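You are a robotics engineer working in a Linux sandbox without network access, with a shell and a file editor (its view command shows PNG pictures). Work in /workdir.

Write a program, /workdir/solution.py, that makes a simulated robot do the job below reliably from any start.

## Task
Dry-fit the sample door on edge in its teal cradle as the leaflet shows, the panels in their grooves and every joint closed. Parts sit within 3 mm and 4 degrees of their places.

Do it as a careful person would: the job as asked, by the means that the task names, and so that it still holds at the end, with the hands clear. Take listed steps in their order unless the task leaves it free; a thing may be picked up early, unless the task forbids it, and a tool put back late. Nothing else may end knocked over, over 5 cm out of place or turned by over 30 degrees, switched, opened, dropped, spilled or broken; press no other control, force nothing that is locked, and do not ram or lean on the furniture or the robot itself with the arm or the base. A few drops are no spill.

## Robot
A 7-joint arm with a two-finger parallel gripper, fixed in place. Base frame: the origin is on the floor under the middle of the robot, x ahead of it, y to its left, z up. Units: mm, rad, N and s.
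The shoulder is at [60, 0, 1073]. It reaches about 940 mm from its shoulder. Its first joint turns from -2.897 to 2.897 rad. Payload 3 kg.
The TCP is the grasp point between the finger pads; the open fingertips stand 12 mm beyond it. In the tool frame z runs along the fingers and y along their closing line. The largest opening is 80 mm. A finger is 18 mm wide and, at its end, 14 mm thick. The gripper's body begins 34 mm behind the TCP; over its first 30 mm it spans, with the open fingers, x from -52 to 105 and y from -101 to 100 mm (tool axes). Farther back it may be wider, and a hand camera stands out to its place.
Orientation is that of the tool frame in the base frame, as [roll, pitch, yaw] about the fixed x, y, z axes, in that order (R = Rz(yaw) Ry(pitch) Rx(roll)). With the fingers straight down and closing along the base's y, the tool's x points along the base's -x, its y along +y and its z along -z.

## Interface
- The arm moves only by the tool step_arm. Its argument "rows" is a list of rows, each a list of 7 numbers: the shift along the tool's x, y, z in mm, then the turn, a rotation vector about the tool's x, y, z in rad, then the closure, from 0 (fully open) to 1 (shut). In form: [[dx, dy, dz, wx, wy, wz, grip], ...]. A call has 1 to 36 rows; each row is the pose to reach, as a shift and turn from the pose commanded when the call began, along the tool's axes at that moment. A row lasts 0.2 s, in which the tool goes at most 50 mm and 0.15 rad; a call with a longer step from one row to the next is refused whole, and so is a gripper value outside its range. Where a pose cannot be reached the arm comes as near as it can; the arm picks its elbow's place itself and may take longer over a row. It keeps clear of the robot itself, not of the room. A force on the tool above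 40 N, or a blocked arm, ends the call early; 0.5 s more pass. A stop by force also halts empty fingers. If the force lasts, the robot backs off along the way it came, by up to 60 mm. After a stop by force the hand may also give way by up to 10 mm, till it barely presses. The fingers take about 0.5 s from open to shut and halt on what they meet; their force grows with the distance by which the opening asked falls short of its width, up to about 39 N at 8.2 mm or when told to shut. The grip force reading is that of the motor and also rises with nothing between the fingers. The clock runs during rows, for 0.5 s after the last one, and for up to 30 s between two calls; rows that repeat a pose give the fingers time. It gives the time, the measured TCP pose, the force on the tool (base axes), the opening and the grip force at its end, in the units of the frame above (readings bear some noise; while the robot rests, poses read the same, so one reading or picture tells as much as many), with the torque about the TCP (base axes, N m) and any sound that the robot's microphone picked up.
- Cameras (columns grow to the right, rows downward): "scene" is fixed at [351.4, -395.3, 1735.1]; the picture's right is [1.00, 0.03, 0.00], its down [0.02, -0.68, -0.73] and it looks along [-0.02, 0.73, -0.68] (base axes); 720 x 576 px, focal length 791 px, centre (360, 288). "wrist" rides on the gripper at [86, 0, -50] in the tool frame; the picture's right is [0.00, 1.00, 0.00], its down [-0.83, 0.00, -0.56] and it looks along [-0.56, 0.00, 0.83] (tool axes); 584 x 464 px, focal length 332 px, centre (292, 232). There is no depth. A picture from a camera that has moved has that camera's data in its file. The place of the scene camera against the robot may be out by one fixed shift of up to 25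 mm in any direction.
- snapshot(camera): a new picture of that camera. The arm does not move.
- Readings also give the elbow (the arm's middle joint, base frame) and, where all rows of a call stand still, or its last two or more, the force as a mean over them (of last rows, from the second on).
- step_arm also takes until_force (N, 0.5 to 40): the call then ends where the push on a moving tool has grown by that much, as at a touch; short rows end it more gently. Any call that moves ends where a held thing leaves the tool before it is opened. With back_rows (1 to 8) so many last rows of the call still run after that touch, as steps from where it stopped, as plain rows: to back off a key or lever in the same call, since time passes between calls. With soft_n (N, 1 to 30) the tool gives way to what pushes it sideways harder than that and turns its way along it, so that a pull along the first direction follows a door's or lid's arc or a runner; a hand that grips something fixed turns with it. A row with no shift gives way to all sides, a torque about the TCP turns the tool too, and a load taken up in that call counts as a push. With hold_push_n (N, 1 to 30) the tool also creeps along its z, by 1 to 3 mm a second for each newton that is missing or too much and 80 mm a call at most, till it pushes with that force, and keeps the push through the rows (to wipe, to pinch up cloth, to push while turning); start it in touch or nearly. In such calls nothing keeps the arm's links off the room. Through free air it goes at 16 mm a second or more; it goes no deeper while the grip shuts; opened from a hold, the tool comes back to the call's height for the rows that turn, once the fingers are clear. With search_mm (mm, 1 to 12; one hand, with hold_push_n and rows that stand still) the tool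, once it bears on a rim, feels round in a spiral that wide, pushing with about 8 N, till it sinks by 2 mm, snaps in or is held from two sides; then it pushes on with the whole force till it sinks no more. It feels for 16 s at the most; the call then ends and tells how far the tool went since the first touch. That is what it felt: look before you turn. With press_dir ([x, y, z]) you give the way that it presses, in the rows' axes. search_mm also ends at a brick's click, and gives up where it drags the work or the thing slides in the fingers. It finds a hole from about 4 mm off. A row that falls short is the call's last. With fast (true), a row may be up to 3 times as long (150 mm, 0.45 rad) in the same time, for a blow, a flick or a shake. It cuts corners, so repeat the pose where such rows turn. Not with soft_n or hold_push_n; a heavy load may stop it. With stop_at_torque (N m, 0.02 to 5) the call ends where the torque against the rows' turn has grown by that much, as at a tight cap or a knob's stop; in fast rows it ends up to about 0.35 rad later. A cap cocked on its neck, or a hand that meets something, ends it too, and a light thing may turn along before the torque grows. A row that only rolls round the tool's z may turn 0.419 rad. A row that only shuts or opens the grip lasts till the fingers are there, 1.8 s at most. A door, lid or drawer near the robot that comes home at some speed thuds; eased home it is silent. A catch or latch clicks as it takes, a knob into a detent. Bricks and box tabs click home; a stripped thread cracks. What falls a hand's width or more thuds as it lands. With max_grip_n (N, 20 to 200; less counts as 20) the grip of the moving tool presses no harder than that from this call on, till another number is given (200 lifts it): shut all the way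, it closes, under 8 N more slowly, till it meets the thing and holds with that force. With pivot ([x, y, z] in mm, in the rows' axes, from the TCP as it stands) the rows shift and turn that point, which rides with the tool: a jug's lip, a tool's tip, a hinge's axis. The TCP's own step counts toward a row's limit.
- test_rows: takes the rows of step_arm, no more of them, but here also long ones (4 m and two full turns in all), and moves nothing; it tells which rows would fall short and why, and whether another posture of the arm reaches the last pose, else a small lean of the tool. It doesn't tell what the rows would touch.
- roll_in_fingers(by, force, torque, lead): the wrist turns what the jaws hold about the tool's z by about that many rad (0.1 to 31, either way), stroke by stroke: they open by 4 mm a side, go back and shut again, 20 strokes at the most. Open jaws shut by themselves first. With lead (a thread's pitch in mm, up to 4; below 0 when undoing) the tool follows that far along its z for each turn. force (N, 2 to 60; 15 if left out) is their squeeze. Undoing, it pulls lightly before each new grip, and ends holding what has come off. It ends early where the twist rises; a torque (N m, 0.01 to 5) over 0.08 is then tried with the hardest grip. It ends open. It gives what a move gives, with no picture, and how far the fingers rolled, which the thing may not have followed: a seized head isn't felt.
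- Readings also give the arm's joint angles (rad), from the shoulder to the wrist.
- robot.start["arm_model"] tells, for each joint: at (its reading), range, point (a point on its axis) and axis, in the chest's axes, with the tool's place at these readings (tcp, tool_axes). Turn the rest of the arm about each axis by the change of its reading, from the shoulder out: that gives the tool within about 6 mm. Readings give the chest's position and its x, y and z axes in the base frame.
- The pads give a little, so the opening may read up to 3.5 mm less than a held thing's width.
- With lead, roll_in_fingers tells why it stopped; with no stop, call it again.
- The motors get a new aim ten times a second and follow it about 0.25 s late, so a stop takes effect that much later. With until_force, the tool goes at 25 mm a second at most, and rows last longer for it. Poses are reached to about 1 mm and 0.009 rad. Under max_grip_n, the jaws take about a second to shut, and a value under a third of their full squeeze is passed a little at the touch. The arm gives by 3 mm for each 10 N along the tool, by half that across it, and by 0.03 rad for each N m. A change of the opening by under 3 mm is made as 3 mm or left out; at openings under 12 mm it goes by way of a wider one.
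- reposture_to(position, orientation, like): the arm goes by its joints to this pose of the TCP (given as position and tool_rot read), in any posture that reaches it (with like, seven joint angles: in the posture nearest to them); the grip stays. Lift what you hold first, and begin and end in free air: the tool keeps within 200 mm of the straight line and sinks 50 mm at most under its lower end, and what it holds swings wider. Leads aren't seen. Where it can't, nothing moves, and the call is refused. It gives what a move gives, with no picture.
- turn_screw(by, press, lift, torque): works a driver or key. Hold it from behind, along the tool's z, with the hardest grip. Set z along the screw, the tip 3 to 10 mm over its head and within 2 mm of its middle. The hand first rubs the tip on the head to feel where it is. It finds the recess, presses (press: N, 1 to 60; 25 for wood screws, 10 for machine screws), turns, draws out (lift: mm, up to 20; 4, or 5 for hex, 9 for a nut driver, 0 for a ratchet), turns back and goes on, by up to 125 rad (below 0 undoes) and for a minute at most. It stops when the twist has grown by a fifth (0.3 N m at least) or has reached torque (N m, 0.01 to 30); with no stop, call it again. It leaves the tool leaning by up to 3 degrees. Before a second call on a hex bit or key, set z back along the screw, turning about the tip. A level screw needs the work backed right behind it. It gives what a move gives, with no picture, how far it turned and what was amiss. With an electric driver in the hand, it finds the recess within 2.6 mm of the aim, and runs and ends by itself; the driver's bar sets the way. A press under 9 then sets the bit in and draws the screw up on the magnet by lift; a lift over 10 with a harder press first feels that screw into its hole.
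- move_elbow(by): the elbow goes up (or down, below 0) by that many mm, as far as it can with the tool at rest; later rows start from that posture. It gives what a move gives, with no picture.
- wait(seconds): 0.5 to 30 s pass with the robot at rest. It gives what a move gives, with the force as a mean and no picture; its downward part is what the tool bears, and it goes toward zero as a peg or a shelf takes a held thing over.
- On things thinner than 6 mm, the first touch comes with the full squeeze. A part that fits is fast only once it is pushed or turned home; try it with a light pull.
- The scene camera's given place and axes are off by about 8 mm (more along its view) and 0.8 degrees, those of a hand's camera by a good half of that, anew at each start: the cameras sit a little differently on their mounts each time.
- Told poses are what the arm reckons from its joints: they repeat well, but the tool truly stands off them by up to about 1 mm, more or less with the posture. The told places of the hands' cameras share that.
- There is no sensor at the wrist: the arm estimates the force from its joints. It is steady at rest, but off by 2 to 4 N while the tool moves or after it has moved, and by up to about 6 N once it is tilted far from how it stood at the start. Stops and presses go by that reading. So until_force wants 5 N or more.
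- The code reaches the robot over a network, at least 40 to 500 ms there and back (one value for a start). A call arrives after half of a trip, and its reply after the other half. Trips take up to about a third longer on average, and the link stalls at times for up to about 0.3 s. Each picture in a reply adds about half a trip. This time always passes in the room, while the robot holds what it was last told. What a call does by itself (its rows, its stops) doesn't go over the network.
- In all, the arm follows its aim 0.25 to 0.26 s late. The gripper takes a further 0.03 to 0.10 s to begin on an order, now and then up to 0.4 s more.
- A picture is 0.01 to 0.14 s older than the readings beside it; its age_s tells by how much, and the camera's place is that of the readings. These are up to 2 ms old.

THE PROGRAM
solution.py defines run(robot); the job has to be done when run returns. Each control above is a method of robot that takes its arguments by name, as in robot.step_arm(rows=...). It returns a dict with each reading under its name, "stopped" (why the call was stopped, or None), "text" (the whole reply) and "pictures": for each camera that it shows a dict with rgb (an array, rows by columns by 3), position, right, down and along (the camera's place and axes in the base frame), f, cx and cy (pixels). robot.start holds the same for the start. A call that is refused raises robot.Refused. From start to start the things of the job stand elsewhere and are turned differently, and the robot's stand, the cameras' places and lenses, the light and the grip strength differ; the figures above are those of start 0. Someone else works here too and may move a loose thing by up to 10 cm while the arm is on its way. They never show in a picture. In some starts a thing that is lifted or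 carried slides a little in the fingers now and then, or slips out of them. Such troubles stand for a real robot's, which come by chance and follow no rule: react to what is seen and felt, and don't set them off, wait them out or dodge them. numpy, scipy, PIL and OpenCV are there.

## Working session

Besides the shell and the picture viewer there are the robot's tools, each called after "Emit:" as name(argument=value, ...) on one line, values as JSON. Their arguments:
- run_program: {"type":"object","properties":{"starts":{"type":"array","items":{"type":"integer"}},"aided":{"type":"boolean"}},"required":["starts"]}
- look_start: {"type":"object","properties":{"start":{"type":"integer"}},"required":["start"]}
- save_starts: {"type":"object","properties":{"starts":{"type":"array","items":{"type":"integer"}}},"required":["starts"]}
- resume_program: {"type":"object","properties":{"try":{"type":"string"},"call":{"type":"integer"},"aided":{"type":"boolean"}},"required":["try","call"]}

Start 0 reads:
time_s: 0.0
position: [70.6, 529.0, 989.0]
tool_rot: [-3.141, 0.0, 3.141]
force: [0.0, 0.0, 0.0]
torque: [0.0, 0.0, 0.0]
finger_gap: 80.0
grip_force: 0.2
joint angles: [1.553, 0.045, -0.003, 2.239, 0.0, 0.857, 1.552]
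elbow: [62.0, 96.9, 1385.1]
chest position: [0.0, -0.1, 1073.2]
chest axes: [[1.0, 0.0, 0.0], [0.0, 1.0, 0.0], [0.0, 0.0, 1.0]]
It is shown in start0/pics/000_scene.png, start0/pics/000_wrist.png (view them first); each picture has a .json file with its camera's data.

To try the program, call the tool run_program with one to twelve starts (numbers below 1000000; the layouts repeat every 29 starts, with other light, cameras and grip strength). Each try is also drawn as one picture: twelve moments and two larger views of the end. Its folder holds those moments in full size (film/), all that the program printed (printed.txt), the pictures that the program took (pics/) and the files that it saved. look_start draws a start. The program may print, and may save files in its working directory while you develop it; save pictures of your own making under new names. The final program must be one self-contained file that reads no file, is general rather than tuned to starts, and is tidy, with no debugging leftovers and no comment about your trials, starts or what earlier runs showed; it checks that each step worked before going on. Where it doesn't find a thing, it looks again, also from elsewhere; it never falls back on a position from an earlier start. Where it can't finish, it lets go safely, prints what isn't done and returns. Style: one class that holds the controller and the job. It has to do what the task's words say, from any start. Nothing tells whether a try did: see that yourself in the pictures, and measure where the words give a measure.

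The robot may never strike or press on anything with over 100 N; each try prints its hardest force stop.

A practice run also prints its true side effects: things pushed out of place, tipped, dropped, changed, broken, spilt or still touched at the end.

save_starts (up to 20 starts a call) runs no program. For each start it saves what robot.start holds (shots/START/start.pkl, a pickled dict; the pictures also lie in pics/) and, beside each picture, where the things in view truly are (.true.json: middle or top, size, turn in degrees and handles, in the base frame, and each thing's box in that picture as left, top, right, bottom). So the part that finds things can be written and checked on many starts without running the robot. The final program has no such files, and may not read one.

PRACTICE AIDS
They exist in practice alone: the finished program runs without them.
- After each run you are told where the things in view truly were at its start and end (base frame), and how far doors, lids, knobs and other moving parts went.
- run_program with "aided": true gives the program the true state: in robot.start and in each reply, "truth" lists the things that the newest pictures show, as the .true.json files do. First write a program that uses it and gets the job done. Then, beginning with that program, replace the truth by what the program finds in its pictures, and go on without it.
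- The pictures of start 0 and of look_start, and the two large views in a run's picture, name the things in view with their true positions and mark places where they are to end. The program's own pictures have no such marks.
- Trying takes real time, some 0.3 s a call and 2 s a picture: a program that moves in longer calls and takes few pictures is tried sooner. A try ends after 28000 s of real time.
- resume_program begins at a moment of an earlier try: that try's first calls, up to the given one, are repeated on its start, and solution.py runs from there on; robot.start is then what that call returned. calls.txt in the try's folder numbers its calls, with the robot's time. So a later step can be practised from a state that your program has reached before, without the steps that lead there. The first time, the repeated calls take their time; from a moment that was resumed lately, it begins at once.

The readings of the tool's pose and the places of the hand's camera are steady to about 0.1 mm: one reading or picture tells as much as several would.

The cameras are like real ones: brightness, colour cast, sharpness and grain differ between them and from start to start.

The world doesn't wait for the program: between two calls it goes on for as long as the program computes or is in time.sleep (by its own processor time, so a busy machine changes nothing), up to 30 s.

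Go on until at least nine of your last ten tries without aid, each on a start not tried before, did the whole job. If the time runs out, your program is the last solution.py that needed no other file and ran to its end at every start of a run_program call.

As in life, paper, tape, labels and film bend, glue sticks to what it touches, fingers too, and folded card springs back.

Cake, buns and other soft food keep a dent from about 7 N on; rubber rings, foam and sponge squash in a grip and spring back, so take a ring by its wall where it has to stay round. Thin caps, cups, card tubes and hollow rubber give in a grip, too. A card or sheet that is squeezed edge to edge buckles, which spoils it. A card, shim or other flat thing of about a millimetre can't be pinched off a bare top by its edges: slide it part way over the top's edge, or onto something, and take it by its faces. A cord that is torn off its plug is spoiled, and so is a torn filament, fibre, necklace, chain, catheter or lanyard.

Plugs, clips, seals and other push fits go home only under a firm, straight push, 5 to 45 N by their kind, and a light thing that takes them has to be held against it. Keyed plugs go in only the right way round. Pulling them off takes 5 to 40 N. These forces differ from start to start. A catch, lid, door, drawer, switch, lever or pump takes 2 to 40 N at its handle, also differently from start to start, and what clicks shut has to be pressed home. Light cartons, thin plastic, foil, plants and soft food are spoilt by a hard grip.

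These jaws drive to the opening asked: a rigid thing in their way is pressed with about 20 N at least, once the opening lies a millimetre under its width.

```bash
cd /workdir; ls -laR . | head -50; cat start0/pics/*.json; nproc; free -g; python3 -c "import numpy, scipy, cv2, PIL; print(numpy.__version__, scipy.__version__, cv2.__version__, PIL.__version__)"
```

```text
.:
total 16
drwxr-xr-x  4 agent agent 4096 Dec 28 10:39 .
drwxr-xr-x 22 root  root  4096 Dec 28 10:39 ..
drwxr-xr-x  2 agent agent 4096 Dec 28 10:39 pics
drwxr-xr-x  3 agent agent 4096 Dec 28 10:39 start0

./pics:
total 8
drwxr-xr-x 2 agent agent 4096 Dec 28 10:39 .
drwxr-xr-x 4 agent agent 4096 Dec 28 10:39 ..

./start0:
total 12
drwxr-xr-x 3 agent agent 4096 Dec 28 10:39 .
drwxr-xr-x 4 agent agent 4096 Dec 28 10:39 ..
drwxr-xr-x 2 agent agent 4096 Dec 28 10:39 pics

./start0/pics:
total 968
drwxr-xr-x 2 agent agent   4096 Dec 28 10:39 .
drwxr-xr-x 3 agent agent   4096 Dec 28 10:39 ..
-rw-r--r-- 1 agent agent    194 Jan  1  1970 000_scene.json
-rw-r--r-- 1 agent agent 598634 Jan  1  1970 000_scene.png
-rw-r--r-- 1 agent agent    193 Jan  1  1970 000_wrist.json
-rw-r--r-- 1 agent agent 372278 Jan  1  1970 000_wrist.png
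{"position": [351.4, -395.3, 1735.1], "right": [0.9995, 0.0304, 0.0], "down": [0.0207, -0.6797, -0.7332], "along": [-0.0223, 0.7329, -0.68], "f": 791.3, "cx": 360.0, "cy": 288.0, "age_s": 0.031}{"position": [-15.6, 529.1, 1038.9], "right": [-0.0007, 1.0, 0.0002], "down": [0.8276, 0.0005, 0.5614], "along": [0.5614, 0.0005, -0.8276], "f": 331.6, "cx": 292.0, "cy": 232.0, "age_s": 0.034}2
               total        used        free      shared  buff/cache   available
Mem:               3           0           3           0           0           3
Swap:              0           0           0
2.3.5 1.16.1 4.12.0 12.3.0
```

View /workdir/start0/pics/000_scene.png

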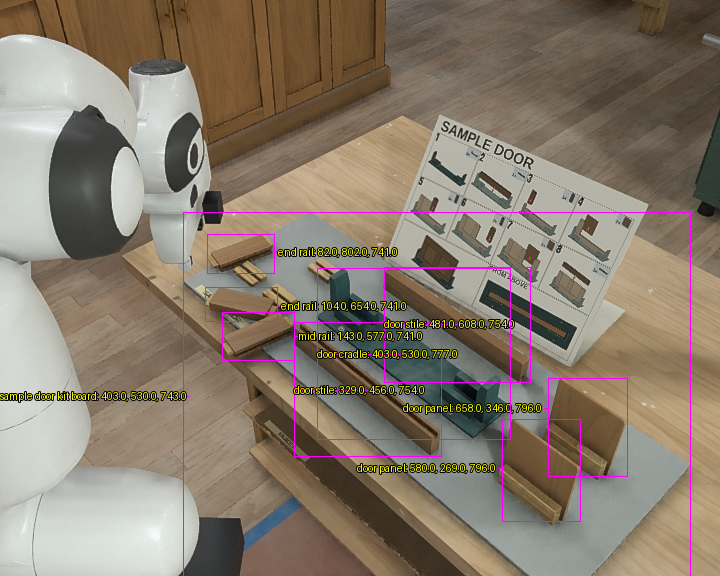

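View /workdir/start0/pics/000_wrist.png

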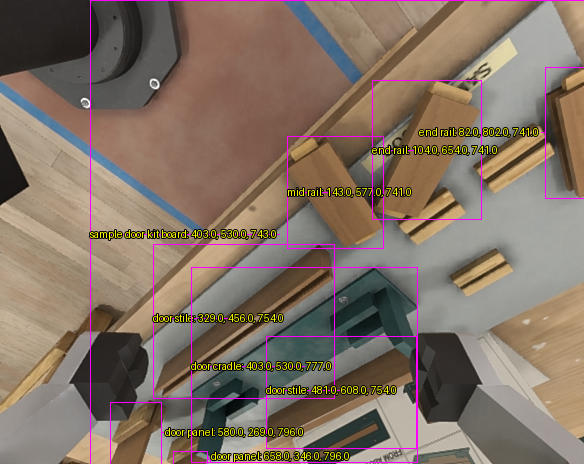

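Emit:
save_starts(starts=[0,1,2,3,4,5,6,7,8,9,10,11,12,13,14,15,16,17,18,19])

```text
shots/0: start.pkl, pics/000_scene.true.json, pics/000_wrist.true.json
shots/1: start.pkl, pics/000_scene.true.json, pics/000_wrist.true.json
shots/2: start.pkl, pics/000_scene.true.json, pics/000_wrist.true.json
shots/3: start.pkl, pics/000_scene.true.json, pics/000_wrist.true.json
shots/4: start.pkl, pics/000_scene.true.json, pics/000_wrist.true.json
shots/5: start.pkl, pics/000_scene.true.json, pics/000_wrist.true.json
shots/6: start.pkl, pics/000_scene.true.json, pics/000_wrist.true.json
shots/7: start.pkl, pics/000_scene.true.json, pics/000_wrist.true.json
shots/8: start.pkl, pics/000_scene.true.json, pics/000_wrist.true.json
shots/9: start.pkl, pics/000_scene.true.json, pics/000_wrist.true.json
shots/10: start.pkl, pics/000_scene.true.json, pics/000_wrist.true.json
shots/11: start.pkl, pics/000_scene.true.json, pics/000_wrist.true.json
shots/12: start.pkl, pics/000_scene.true.json, pics/000_wrist.true.json
shots/13: start.pkl, pics/000_scene.true.json, pics/000_wrist.true.json
shots/14: start.pkl, pics/000_scene.true.json, pics/000_wrist.true.json
shots/15: start.pkl, pics/000_scene.true.json, pics/000_wrist.true.json
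shots/16: start.pkl, pics/000_scene.true.json, pics/000_wrist.true.json
shots/17: start.pkl, pics/000_scene.true.json, pics/000_wrist.true.json
shots/18: start.pkl, pics/000_scene.true.json, pics/000_wrist.true.json
shots/19: start.pkl, pics/000_scene.true.json, pics/000_wrist.true.json
```

Emit:
look_start(start=1)

```text
time_s: 0.0
position: [197.3, 409.3, 1031.2]
tool_rot: [-3.142, 0.0, 3.142]
force: [0.0, 0.0, 0.0]
torque: [0.0, 0.0, 0.0]
finger_gap: 80.0
grip_force: 0.0
joint angles: [1.248, -0.3, 0.0, 2.505, 0.0, 0.937, 1.248]
elbow: [54.9, -14.1, 1398.9]
chest position: [0.0, 0.1, 1072.9]
chest axes: [[1.0, 0.0, 0.0], [0.0, 1.0, 0.0], [0.0, 0.0, 1.0]]
pictures: runs/002_start1/pics/000_scene.png, runs/002_start1/pics/000_wrist.png
```

```bash
cd /workdir; ls -R shots/0 runs; cat shots/0/pics/000_scene.true.json; echo; cat shots/0/pics/000_wrist.true.json; python3 -c "
import pickle
d=pickle.load(open('shots/0/start.pkl','rb'))
for k,v in d.items():
    if k=='pictures':
        for c,p in v.items(): print(c,{a:(b if a!='rgb' else b.shape) for a,b in p.items()})
    else: print(k,v)
"
```

```text
runs:
002_start1

runs/002_start1:
pics

runs/002_start1/pics:
000_scene.json
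000_scene.png
000_wrist.json
000_wrist.png

shots/0:
pics
start.pkl

shots/0/pics:
000_scene.json
000_scene.png
000_scene.true.json
000_wrist.json
000_wrist.png
000_wrist.true.json
{"time_s": 0.0, "things": [{"name": "door stile", "centre": [329.0, 456.0, 754.0], "size": [320.0, 19.0, 45.0], "yaw": -45.0, "tilt": 0, "foot_top_z": [732.0, 777.0], "box": [294, 322, 441, 456]}, {"name": "door stile", "centre": [481.0, 608.0, 754.0], "size": [320.0, 19.0, 45.0], "yaw": -45.0, "tilt": 180, "foot_top_z": [732.0, 777.0], "box": [384, 267, 530, 382]}, {"name": "end rail", "centre": [82.0, 802.0, 741.0], "size": [45.0, 19.0, 128.0], "yaw": -57.0, "tilt": 90, "foot_top_z": [732.0, 751.0], "box": [207, 234, 274, 273]}, {"name": "mid rail", "centre": [143.0, 577.0, 741.0], "size": [45.0, 19.0, 128.0], "yaw": -55.0, "tilt": 90, "foot_top_z": [732.0, 751.0], "box": [222, 312, 294, 360]}, {"name": "end rail", "centre": [104.0, 654.0, 741.0], "size": [45.0, 19.0, 128.0], "yaw": 74.0, "tilt": 90, "foot_top_z": [732.0, 751.0], "box": [205, 287, 277, 321]}, {"name": "door panel", "centre": [580.0, 269.0, 796.0], "size": [110.0, 6.0, 129.0], "yaw": -45.0, "tilt": 0, "foot_top_z": [732.0, 861.0], "box": [502, 419, 580, 521]}, {"name": "door panel", "centre": [658.0, 346.0, 796.0], "size": [110.0, 6.0, 129.0], "yaw": -45.0, "tilt": 0, "foot_top_z": [732.0, 861.0], "box": [548, 378, 627, 476]}, {"name": "door cradle", "centre": [403.0, 530.0, 777.0], "size": [370.0, 90.0, 90.0], "yaw": -45.0, "tilt": 0, "foot_top_z": [732.0, 822.0], "box": [317, 268, 510, 439]}, {"name": "sample door kit board", "centre": [403.0, 530.0, 743.0], "size": [880.0, 320.0, 47.0], "yaw": -45.0, "tilt": 0, "foot_top_z": [720.0, 767.0], "box": [183, 212, 690, 576]}]}
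{"time_s": 0.0, "things": [{"name": "door stile", "centre": [329.0, 456.0, 754.0], "size": [320.0, 19.0, 45.0], "yaw": -45.0, "tilt": 0, "foot_top_z": [732.0, 777.0], "box": [153, 244, 334, 398]}, {"name": "door stile", "centre": [481.0, 608.0, 754.0], "size": [320.0, 19.0, 45.0], "yaw": -45.0, "tilt": 180, "foot_top_z": [732.0, 777.0], "box": [266, 336, 416, 448]}, {"name": "end rail", "centre": [82.0, 802.0, 741.0], "size": [45.0, 19.0, 128.0], "yaw": -57.0, "tilt": 90, "foot_top_z": [732.0, 751.0], "box": [545, 67, 584, 198]}, {"name": "mid rail", "centre": [143.0, 577.0, 741.0], "size": [45.0, 19.0, 128.0], "yaw": -55.0, "tilt": 90, "foot_top_z": [732.0, 751.0], "box": [287, 136, 383, 248]}, {"name": "end rail", "centre": [104.0, 654.0, 741.0], "size": [45.0, 19.0, 128.0], "yaw": 74.0, "tilt": 90, "foot_top_z": [732.0, 751.0], "box": [372, 80, 481, 219]}, {"name": "door panel", "centre": [580.0, 269.0, 796.0], "size": [110.0, 6.0, 129.0], "yaw": -45.0, "tilt": 0, "foot_top_z": [732.0, 861.0], "box": [110, 402, 161, 464]}, {"name": "door panel", "centre": [658.0, 346.0, 796.0], "size": [110.0, 6.0, 129.0], "yaw": -45.0, "tilt": 0, "foot_top_z": [732.0, 861.0], "box": [173, 451, 207, 464]}, {"name": "door cradle", "centre": [403.0, 530.0, 777.0], "size": [370.0, 90.0, 90.0], "yaw": -45.0, "tilt": 0, "foot_top_z": [732.0, 822.0], "box": [191, 267, 417, 462]}, {"name": "sample door kit board", "centre": [403.0, 530.0, 743.0], "size": [880.0, 320.0, 47.0], "yaw": -45.0, "tilt": 0, "foot_top_z": [720.0, 767.0], "box": [90, 0, 584, 464]}]}stopped None
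text time_s: 0.0
position: [70.6, 529.0, 989.0]
tool_rot: [-3.141, 0.0, 3.141]
force: [0.0, 0.0, 0.0]
torque: [0.0, 0.0, 0.0]
finger_gap: 80.0
grip_force: 0.2
joint angles: [1.553, 0.045, -0.003, 2.239, 0.0, 0.857, 1.552]
elbow: [62.0, 96.9, 1385.1]
chest position: [0.0, -0.1, 1073.2]
chest axes: [[1.0, 0.0, 0.0], [0.0, 1.0, 0.0], [0.0, 0.0, 1.0]]
time_s 0.0
position [70.6, 529.0, 989.0]
tool_rot [-3.141, 0.0, 3.141]
force [0.0, 0.0, 0.0]
torque [0.0, 0.0, 0.0]
finger_gap 80.0
grip_force 0.2
joint angles [1.553, 0.045, -0.003, 2.239, 0.0, 0.857, 1.552]
elbow [62.0, 96.9, 1385.1]
chest position [0.0, -0.1, 1073.2]
chest axes [[1.0, 0.0, 0.0], [0.0, 1.0, 0.0], [0.0, 0.0, 1.0]]
scene {'position': array([ 351.4, -395.3, 1735.1]), 'right': array([0.9995, 0.0304, 0.    ]), 'down': array([ 0.0207, -0.6797, -0.7332]), 'along': array([-0.0223,  0.7329, -0.68  ]), 'f': 791.3, 'cx': 360.0, 'cy': 288.0, 'age_s': 0.031, 'rgb': (576, 720, 3)}
wrist {'position': array([ -15.6,  529.1, 1038.9]), 'right': array([-7.e-04,  1.e+00,  2.e-04]), 'down': array([8.276e-01, 5.000e-04, 5.614e-01]), 'along': array([ 5.614e-01,  5.000e-04, -8.276e-01]), 'f': 331.6, 'cx': 292.0, 'cy': 232.0, 'age_s': 0.034, 'rgb': (464, 584, 3)}
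arm_model {'at': [1.55369, 0.0459, -0.00297, 2.23873, 0.00035, 0.85661, 1.55073], 'range': [[-2.86234, 2.86234], [-1.72788, 1.72788], [-2.86234, 2.86234], [0.10472, 3.03687], [-2.86234, 2.86234], [-0.57596, 3.12414], [-3.64774, 2.07694]], 'point': [[60.0, 0.0, 0.0], [60.0, 0.0, 0.0], [60.2, 14.5, 315.7], [61.9, 96.9, 311.9], [68.8, 441.1, 122.8], [68.8, 441.1, 122.8], [70.6, 529.1, 15.8]], 'axis': [[0.0, 0.0, 1.0], [-0.9999, 0.0171, 0.0], [0.0008, 0.0459, 0.9989], [-0.9998, 0.02, -0.0001], [0.0152, 0.7557, -0.6548], [-0.9998, 0.0202, 0.0001], [-0.0001, 0.0004, -1.0]], 'slides': [False, False, False, False, False, False, False], 'tcp': [70.6, 529.1, -84.2], 'tool_axes': [[-1.0, 0.0002, 0.0001], [0.0002, 1.0, 0.0004], [-0.0001, 0.0004, -1.0]]}
```

View /workdir/runs/002_start1/pics/000_scene.png

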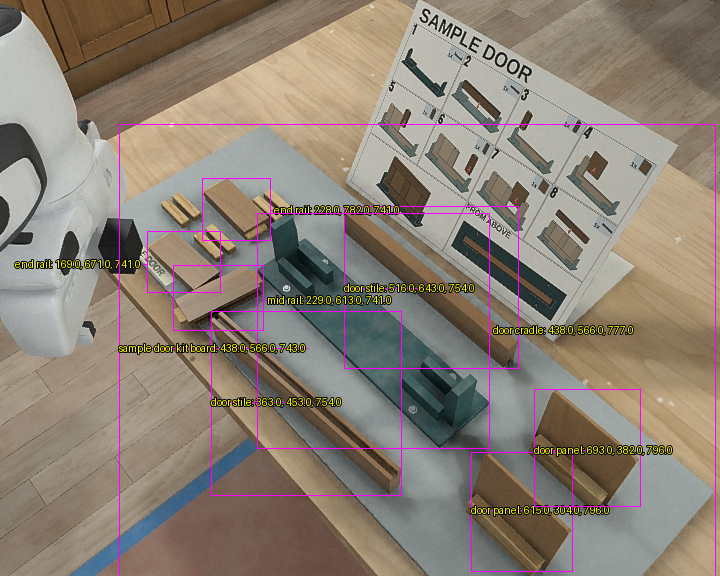

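```bash
cd /workdir; cat > /tmp/t.py <<'E'
import json,pickle,numpy as np
for s in range(20):
    t=json.load(open(f'shots/{s}/pics/000_scene.true.json'))['things']
    d=pickle.load(open(f'shots/{s}/start.pkl','rb'))
    c=[x for x in t if x['name']=='door cradle'][0]
    a=np.radians(c['yaw']);R=np.array([[np.cos(a),np.sin(a)],[-np.sin(a),np.cos(a)]])
    print(s,'cradle',c['centre'],c['yaw'],c['size'],'tcp',d['position'],d['tool_rot'],'sh',d['chest position'],d['arm_model']['point'][0],'cam',d['scene']['position'],d['scene']['f'],d['wrist']['f'])
    for x in t:
        if x is c: continue
        p=R@(np.array(x['centre'][:2])-c['centre'][:2])
        print('    ',x['name'],np.round(p),x['centre'][2],x['size'],x['yaw']-c['yaw'],x['tilt'])
E
python3 /tmp/t.py
```

```text
Traceback (most recent call last):
  File "/tmp/t.py", line 7, in <module>
    print(s,'cradle',c['centre'],c['yaw'],c['size'],'tcp',d['position'],d['tool_rot'],'sh',d['chest position'],d['arm_model']['point'][0],'cam',d['scene']['position'],d['scene']['f'],d['wrist']['f'])
                                                                                                                                                ~^^^^^^^^^
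KeyError: 'scene'
```

```bash
cd /workdir; mkdir -p v; python3 -c "
import pickle,cv2,numpy as np
for k in range(0,20,4):
    ims=[pickle.load(open(f'shots/{s}/start.pkl','rb'))['scene']['rgb'] for s in range(k,k+4)]
    print([i.shape for i in ims])
    ims=[cv2.resize(i,(720,576)) for i in ims]
    cv2.imwrite(f'v/sc{k}.png',np.vstack([np.hstack(ims[:2]),np.hstack(ims[2:])])[:,:,::-1])
im=pickle.load(open('shots/1/start.pkl','rb'))['scene']['rgb']
cv2.imwrite('v/leaf.png',cv2.resize(im[0:350,340:690],None,fx=4,fy=4,interpolation=cv2.INTER_CUBIC)[:,:,::-1])
"
```

```text
Traceback (most recent call last):
  File "<string>", line 4, in <module>
    ims=[pickle.load(open(f'shots/{s}/start.pkl','rb'))['scene']['rgb'] for s in range(k,k+4)]
         ~~~~~~~~~~~~~~~~~~~~~~~~~~~~~~~~~~~~~~~~~~~~~~^^^^^^^^^
KeyError: 'scene'
```

```bash
cd /workdir; sed -i "s/d\['scene'\]/d['pictures']['scene']/g; s/d\['wrist'\]/d['pictures']['wrist']/g" /tmp/t.py; python3 /tmp/t.py | cut -c1-220 | head -100; python3 -c "
import pickle,cv2,numpy as np
for k in range(0,20,4):
    ims=[pickle.load(open(f'shots/{s}/start.pkl','rb'))['pictures']['scene']['rgb'] for s in range(k,k+4)]
    ims=[cv2.resize(i,(720,576)) for i in ims]
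    cv2.imwrite(f'v/sc{k}.png',np.vstack([np.hstack(ims[:2]),np.hstack(ims[2:])])[:,:,::-1])
im=pickle.load(open('shots/1/start.pkl','rb'))['pictures']['scene']['rgb']
cv2.imwrite('v/leaf.png',cv2.resize(im[0:350,340:690],None,fx=4,fy=4,interpolation=cv2.INTER_CUBIC)[:,:,::-1])
"
```

```text
0 cradle [403.0, 530.0, 777.0] -45.0 [370.0, 90.0, 90.0] tcp [70.6, 529.0, 989.0] [-3.141, 0.0, 3.141] sh [0.0, -0.1, 1073.2] [60.0, 0.0, 0.0] cam [ 351.4 -395.3 1735.1] 791.3 331.6
     door stile [  -0. -105.] 754.0 [320.0, 19.0, 45.0] 0.0 0
     door stile [  0. 110.] 754.0 [320.0, 19.0, 45.0] 0.0 180
     end rail [-419.  -35.] 741.0 [45.0, 19.0, 128.0] -12.0 90
     mid rail [-217. -151.] 741.0 [45.0, 19.0, 128.0] -10.0 90
     end rail [-299. -124.] 741.0 [45.0, 19.0, 128.0] 119.0 90
     door panel [310. -59.] 796.0 [110.0, 6.0, 129.0] 0.0 0
     door panel [310.  50.] 796.0 [110.0, 6.0, 129.0] 0.0 0
     sample door kit board [0. 0.] 743.0 [880.0, 320.0, 47.0] 0.0 0
1 cradle [438.0, 566.0, 777.0] -45.0 [370.0, 90.0, 90.0] tcp [197.3, 409.3, 1031.2] [-3.142, 0.0, 3.142] sh [0.0, 0.1, 1072.9] [60.0, 0.0, 0.0] cam [ 464.2   12.5 1584.4] 741.2 331.6
     door stile [  27. -133.] 754.0 [320.0, 19.0, 45.0] 4.0 0
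     door stile [  1. 110.] 754.0 [320.0, 19.0, 45.0] 0.0 180
     end rail [-264. -116.] 741.0 [45.0, 19.0, 128.0] 93.0 90
     mid rail [-181. -115.] 741.0 [45.0, 19.0, 128.0] -9.0 90
     end rail [-301.    4.] 741.0 [45.0, 19.0, 128.0] 89.0 90
     door panel [310. -60.] 796.0 [110.0, 6.0, 129.0] 0.0 0
     door panel [310.  50.] 796.0 [110.0, 6.0, 129.0] 0.0 0
     sample door kit board [0. 0.] 743.0 [880.0, 320.0, 47.0] 0.0 0Traceback (most recent call last):
  File "/tmp/t.py", line 5, in <module>
    c=[x for x in t if x['name']=='door cradle'][0]
      ~~~~~~~~~~~~~~~~~~~~~~~~~~~~~~~~~~~~~~~~~~^^^
IndexError: list index out of range
```

View /workdir/v/leaf.png

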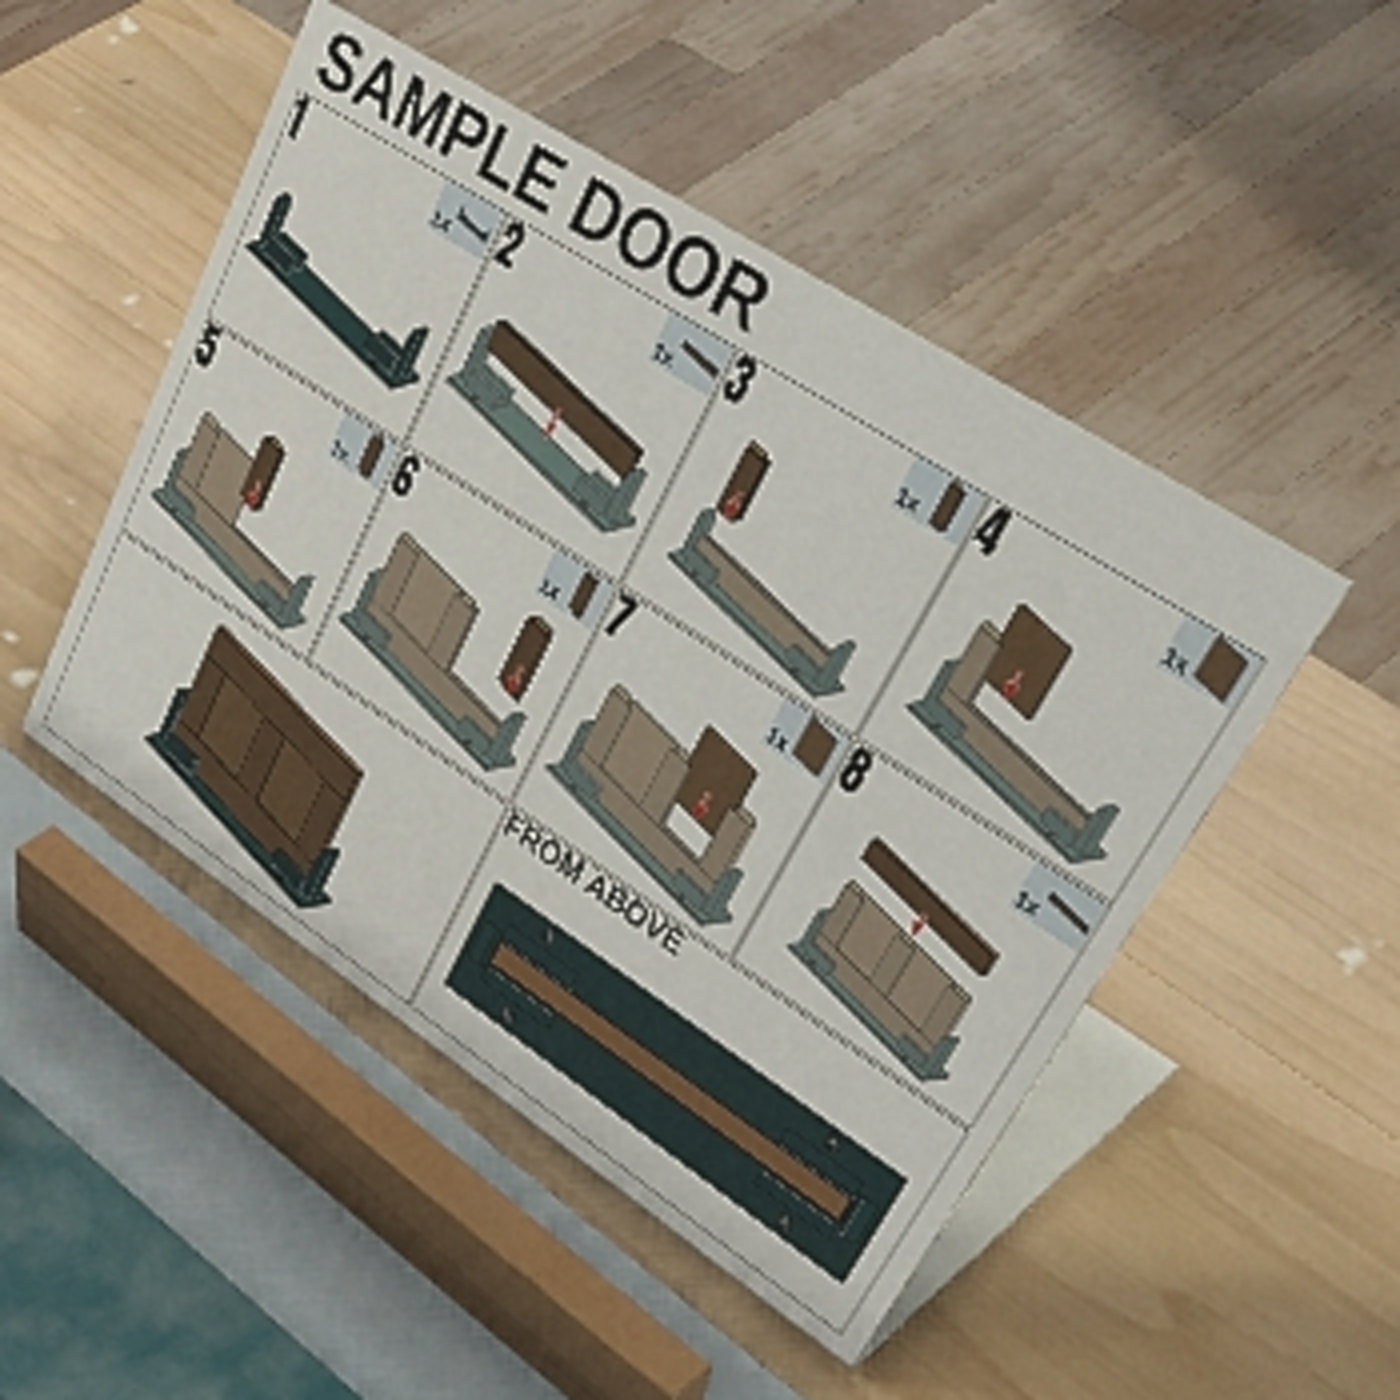

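```bash
cd /workdir; cat > /tmp/t.py <<'E'
import json,pickle,numpy as np,sys,os
for s in range(29):
    if not os.path.exists(f'shots/{s}'): continue
    t=json.load(open(f'shots/{s}/pics/000_scene.true.json'))['things']
    t2=json.load(open(f'shots/{s}/pics/000_wrist.true.json'))['things']
    n0=len(t)
    for x in t2:
        if not any(x['centre']==y['centre'] for y in t): t.append(x)
    d=pickle.load(open(f'shots/{s}/start.pkl','rb'))
    c=[x for x in t if x['name'] in('door cradle','sample door kit board')][0]
    a=np.radians(c['yaw']);R=np.array([[np.cos(a),np.sin(a)],[-np.sin(a),np.cos(a)]])
    print(s,n0,len(t),c['centre'],c['yaw'],'tcp',d['position'],d['tool_rot'][2],'sh',d['chest position'][2],'cam',d['pictures']['scene']['position'],d['pictures']['scene']['f'],d['pictures']['wrist']['f'])
    o=''
    for x in t:
        if x['name'] in('door cradle','sample door kit board'): continue
        p=R@(np.array(x['centre'][:2])-c['centre'][:2])
        o+=f" {x['name'].replace('door ','')}({p[0]:.0f},{p[1]:.0f},{x['centre'][2]:.0f};{x['yaw']-c['yaw']:.0f},{x['tilt']})"
    print('    ',o, set(tuple(x['size']) for x in t) if s==0 or set(tuple(x['size']) for x in t)-S else '')
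    if s==0: S=set(tuple(x['size']) for x in t)
E
python3 /tmp/t.py
```

```text
0 9 9 [403.0, 530.0, 777.0] -45.0 tcp [70.6, 529.0, 989.0] 3.141 sh 1073.2 cam [ 351.4 -395.3 1735.1] 791.3 331.6
      stile(-0,-105,754;0,0) stile(0,110,754;0,180) end rail(-419,-35,741;-12,90) mid rail(-217,-151,741;-10,90) end rail(-299,-124,741;119,90) panel(310,-59,796;0,0) panel(310,50,796;0,0) {(320.0, 19.0, 45.0), (45.0, 19.0, 128.0), (880.0, 320.0, 47.0), (370.0, 90.0, 90.0), (110.0, 6.0, 129.0)}
1 9 9 [438.0, 566.0, 777.0] -45.0 tcp [197.3, 409.3, 1031.2] 3.142 sh 1072.9 cam [ 464.2   12.5 1584.4] 741.2 331.6
      stile(27,-133,754;4,0) stile(1,110,754;0,180) end rail(-264,-116,741;93,90) mid rail(-181,-115,741;-9,90) end rail(-301,4,741;89,90) panel(310,-60,796;0,0) panel(310,50,796;0,0) Traceback (most recent call last):
  File "/tmp/t.py", line 10, in <module>
    c=[x for x in t if x['name'] in('door cradle','sample door kit board')][0]
      ~~~~~~~~~~~~~~~~~~~~~~~~~~~~~~~~~~~~~~~~~~~~~~~~~~~~~~~~~~~~~~~~~~~~~^^^
IndexError: list index out of range
```

Emit:
save_starts(starts=[20,21,22,23,24,25,26,27,28])

```text
shots/20: start.pkl, pics/000_scene.true.json, pics/000_wrist.true.json
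shots/21: start.pkl, pics/000_scene.true.json, pics/000_wrist.true.json
shots/22: start.pkl, pics/000_scene.true.json, pics/000_wrist.true.json
shots/23: start.pkl, pics/000_scene.true.json, pics/000_wrist.true.json
shots/24: start.pkl, pics/000_scene.true.json, pics/000_wrist.true.json
shots/25: start.pkl, pics/000_scene.true.json, pics/000_wrist.true.json
shots/26: start.pkl, pics/000_scene.true.json, pics/000_wrist.true.json
shots/27: start.pkl, pics/000_scene.true.json, pics/000_wrist.true.json
shots/28: start.pkl, pics/000_scene.true.json, pics/000_wrist.true.json
```

View /workdir/v/sc0.png

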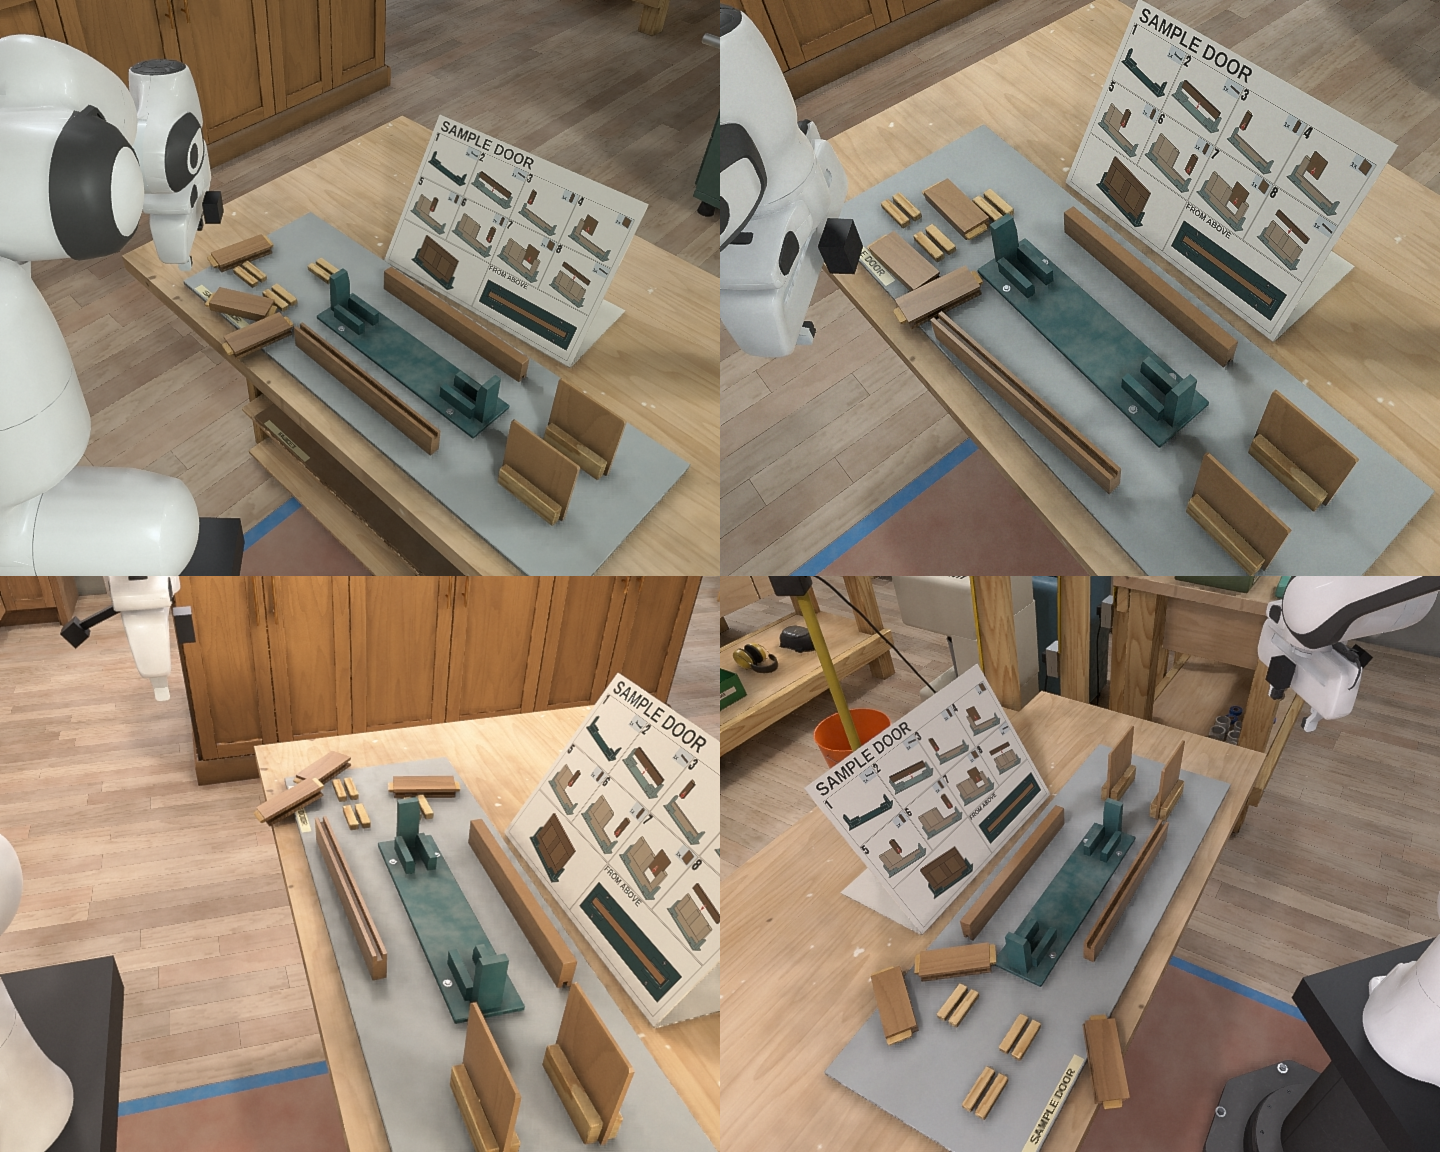

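```bash
cd /workdir; cat shots/2/pics/000_scene.true.json; echo; cat shots/2/pics/000_wrist.true.json; echo; cat shots/3/pics/000_scene.true.json
```

```text
{"time_s": 0.0, "things": [{"name": "door stile", "centre": [489.0, 258.0, 754.0], "size": [320.0, 19.0, 45.0], "yaw": 93.0, "tilt": 0, "foot_top_z": [732.0, 777.0], "box": [315, 240, 387, 405]}, {"name": "door stile", "centre": [720.0, 190.0, 754.0], "size": [320.0, 19.0, 45.0], "yaw": -90.0, "tilt": 180, "foot_top_z": [732.0, 777.0], "box": [468, 243, 577, 412]}, {"name": "end rail", "centre": [447.0, 531.0, 741.0], "size": [45.0, 19.0, 128.0], "yaw": -76.0, "tilt": 106, "foot_top_z": [712.0, 769.0], "box": [254, 201, 324, 251]}, {"name": "mid rail", "centre": [688.0, 518.0, 741.0], "size": [45.0, 19.0, 128.0], "yaw": 77.0, "tilt": 90, "foot_top_z": [732.0, 751.0], "box": [388, 200, 460, 222]}, {"name": "end rail", "centre": [525.0, 622.0, 741.0], "size": [45.0, 19.0, 128.0], "yaw": -49.0, "tilt": 90, "foot_top_z": [732.0, 751.0], "box": [293, 175, 351, 209]}, {"name": "door panel", "centre": [550.0, -120.0, 796.0], "size": [110.0, 6.0, 129.0], "yaw": -90.0, "tilt": 0, "foot_top_z": [732.0, 861.0], "box": [462, 426, 522, 576]}, {"name": "door panel", "centre": [660.0, -120.0, 796.0], "size": [110.0, 6.0, 129.0], "yaw": -90.0, "tilt": 0, "foot_top_z": [732.0, 861.0], "box": [555, 406, 635, 569]}]}
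{"time_s": 0.0, "things": [{"name": "door stile", "centre": [489.0, 258.0, 754.0], "size": [320.0, 19.0, 45.0], "yaw": 93.0, "tilt": 0, "foot_top_z": [732.0, 777.0], "box": [27, 260, 284, 302]}, {"name": "door stile", "centre": [720.0, 190.0, 754.0], "size": [320.0, 19.0, 45.0], "yaw": -90.0, "tilt": 180, "foot_top_z": [732.0, 777.0], "box": [46, 366, 245, 398]}, {"name": "end rail", "centre": [447.0, 531.0, 741.0], "size": [45.0, 19.0, 128.0], "yaw": -76.0, "tilt": 106, "foot_top_z": [712.0, 769.0], "box": [345, 197, 398, 296]}, {"name": "mid rail", "centre": [688.0, 518.0, 741.0], "size": [45.0, 19.0, 128.0], "yaw": 77.0, "tilt": 90, "foot_top_z": [732.0, 751.0], "box": [321, 337, 369, 389]}, {"name": "end rail", "centre": [525.0, 622.0, 741.0], "size": [45.0, 19.0, 128.0], "yaw": -49.0, "tilt": 90, "foot_top_z": [732.0, 751.0], "box": [396, 259, 463, 326]}, {"name": "door panel", "centre": [550.0, -120.0, 796.0], "size": [110.0, 6.0, 129.0], "yaw": -90.0, "tilt": 0, "foot_top_z": [732.0, 861.0]}, {"name": "door panel", "centre": [660.0, -120.0, 796.0], "size": [110.0, 6.0, 129.0], "yaw": -90.0, "tilt": 0, "foot_top_z": [732.0, 861.0]}]}
{"time_s": 0.0, "things": [{"name": "door stile", "centre": [358.0, -380.0, 754.0], "size": [320.0, 19.0, 45.0], "yaw": 45.0, "tilt": 0, "foot_top_z": [732.0, 777.0], "box": [363, 244, 449, 386]}, {"name": "door stile", "centre": [537.0, -481.0, 754.0], "size": [320.0, 19.0, 45.0], "yaw": -135.0, "tilt": 180, "foot_top_z": [732.0, 777.0], "box": [240, 229, 345, 365]}, {"name": "end rail", "centre": [677.0, -322.0, 743.0], "size": [45.0, 19.0, 128.0], "yaw": 80.0, "tilt": 92, "foot_top_z": [732.0, 755.0], "box": [194, 366, 276, 406]}, {"name": "mid rail", "centre": [501.0, -101.0, 735.0], "size": [45.0, 19.0, 128.0], "yaw": -6.0, "tilt":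 80, "foot_top_z": [709.0, 760.0], "box": [362, 438, 410, 533]}, {"name": "end rail", "centre": [778.0, -279.0, 741.0], "size": [45.0, 19.0, 128.0], "yaw": -173.0, "tilt": 90, "foot_top_z": [732.0, 751.0], "box": [151, 390, 199, 470]}, {"name": "door panel", "centre": [198.0, -580.0, 796.0], "size": [110.0, 6.0, 129.0], "yaw": -135.0, "tilt": 0, "foot_top_z": [732.0, 861.0], "box": [435, 164, 465, 244]}, {"name": "door panel", "centre": [276.0, -658.0, 796.0], "size": [110.0, 6.0, 129.0], "yaw": -135.0, "tilt": 0, "foot_top_z": [732.0, 861.0], "box": [386, 149, 414, 224]}]}
```

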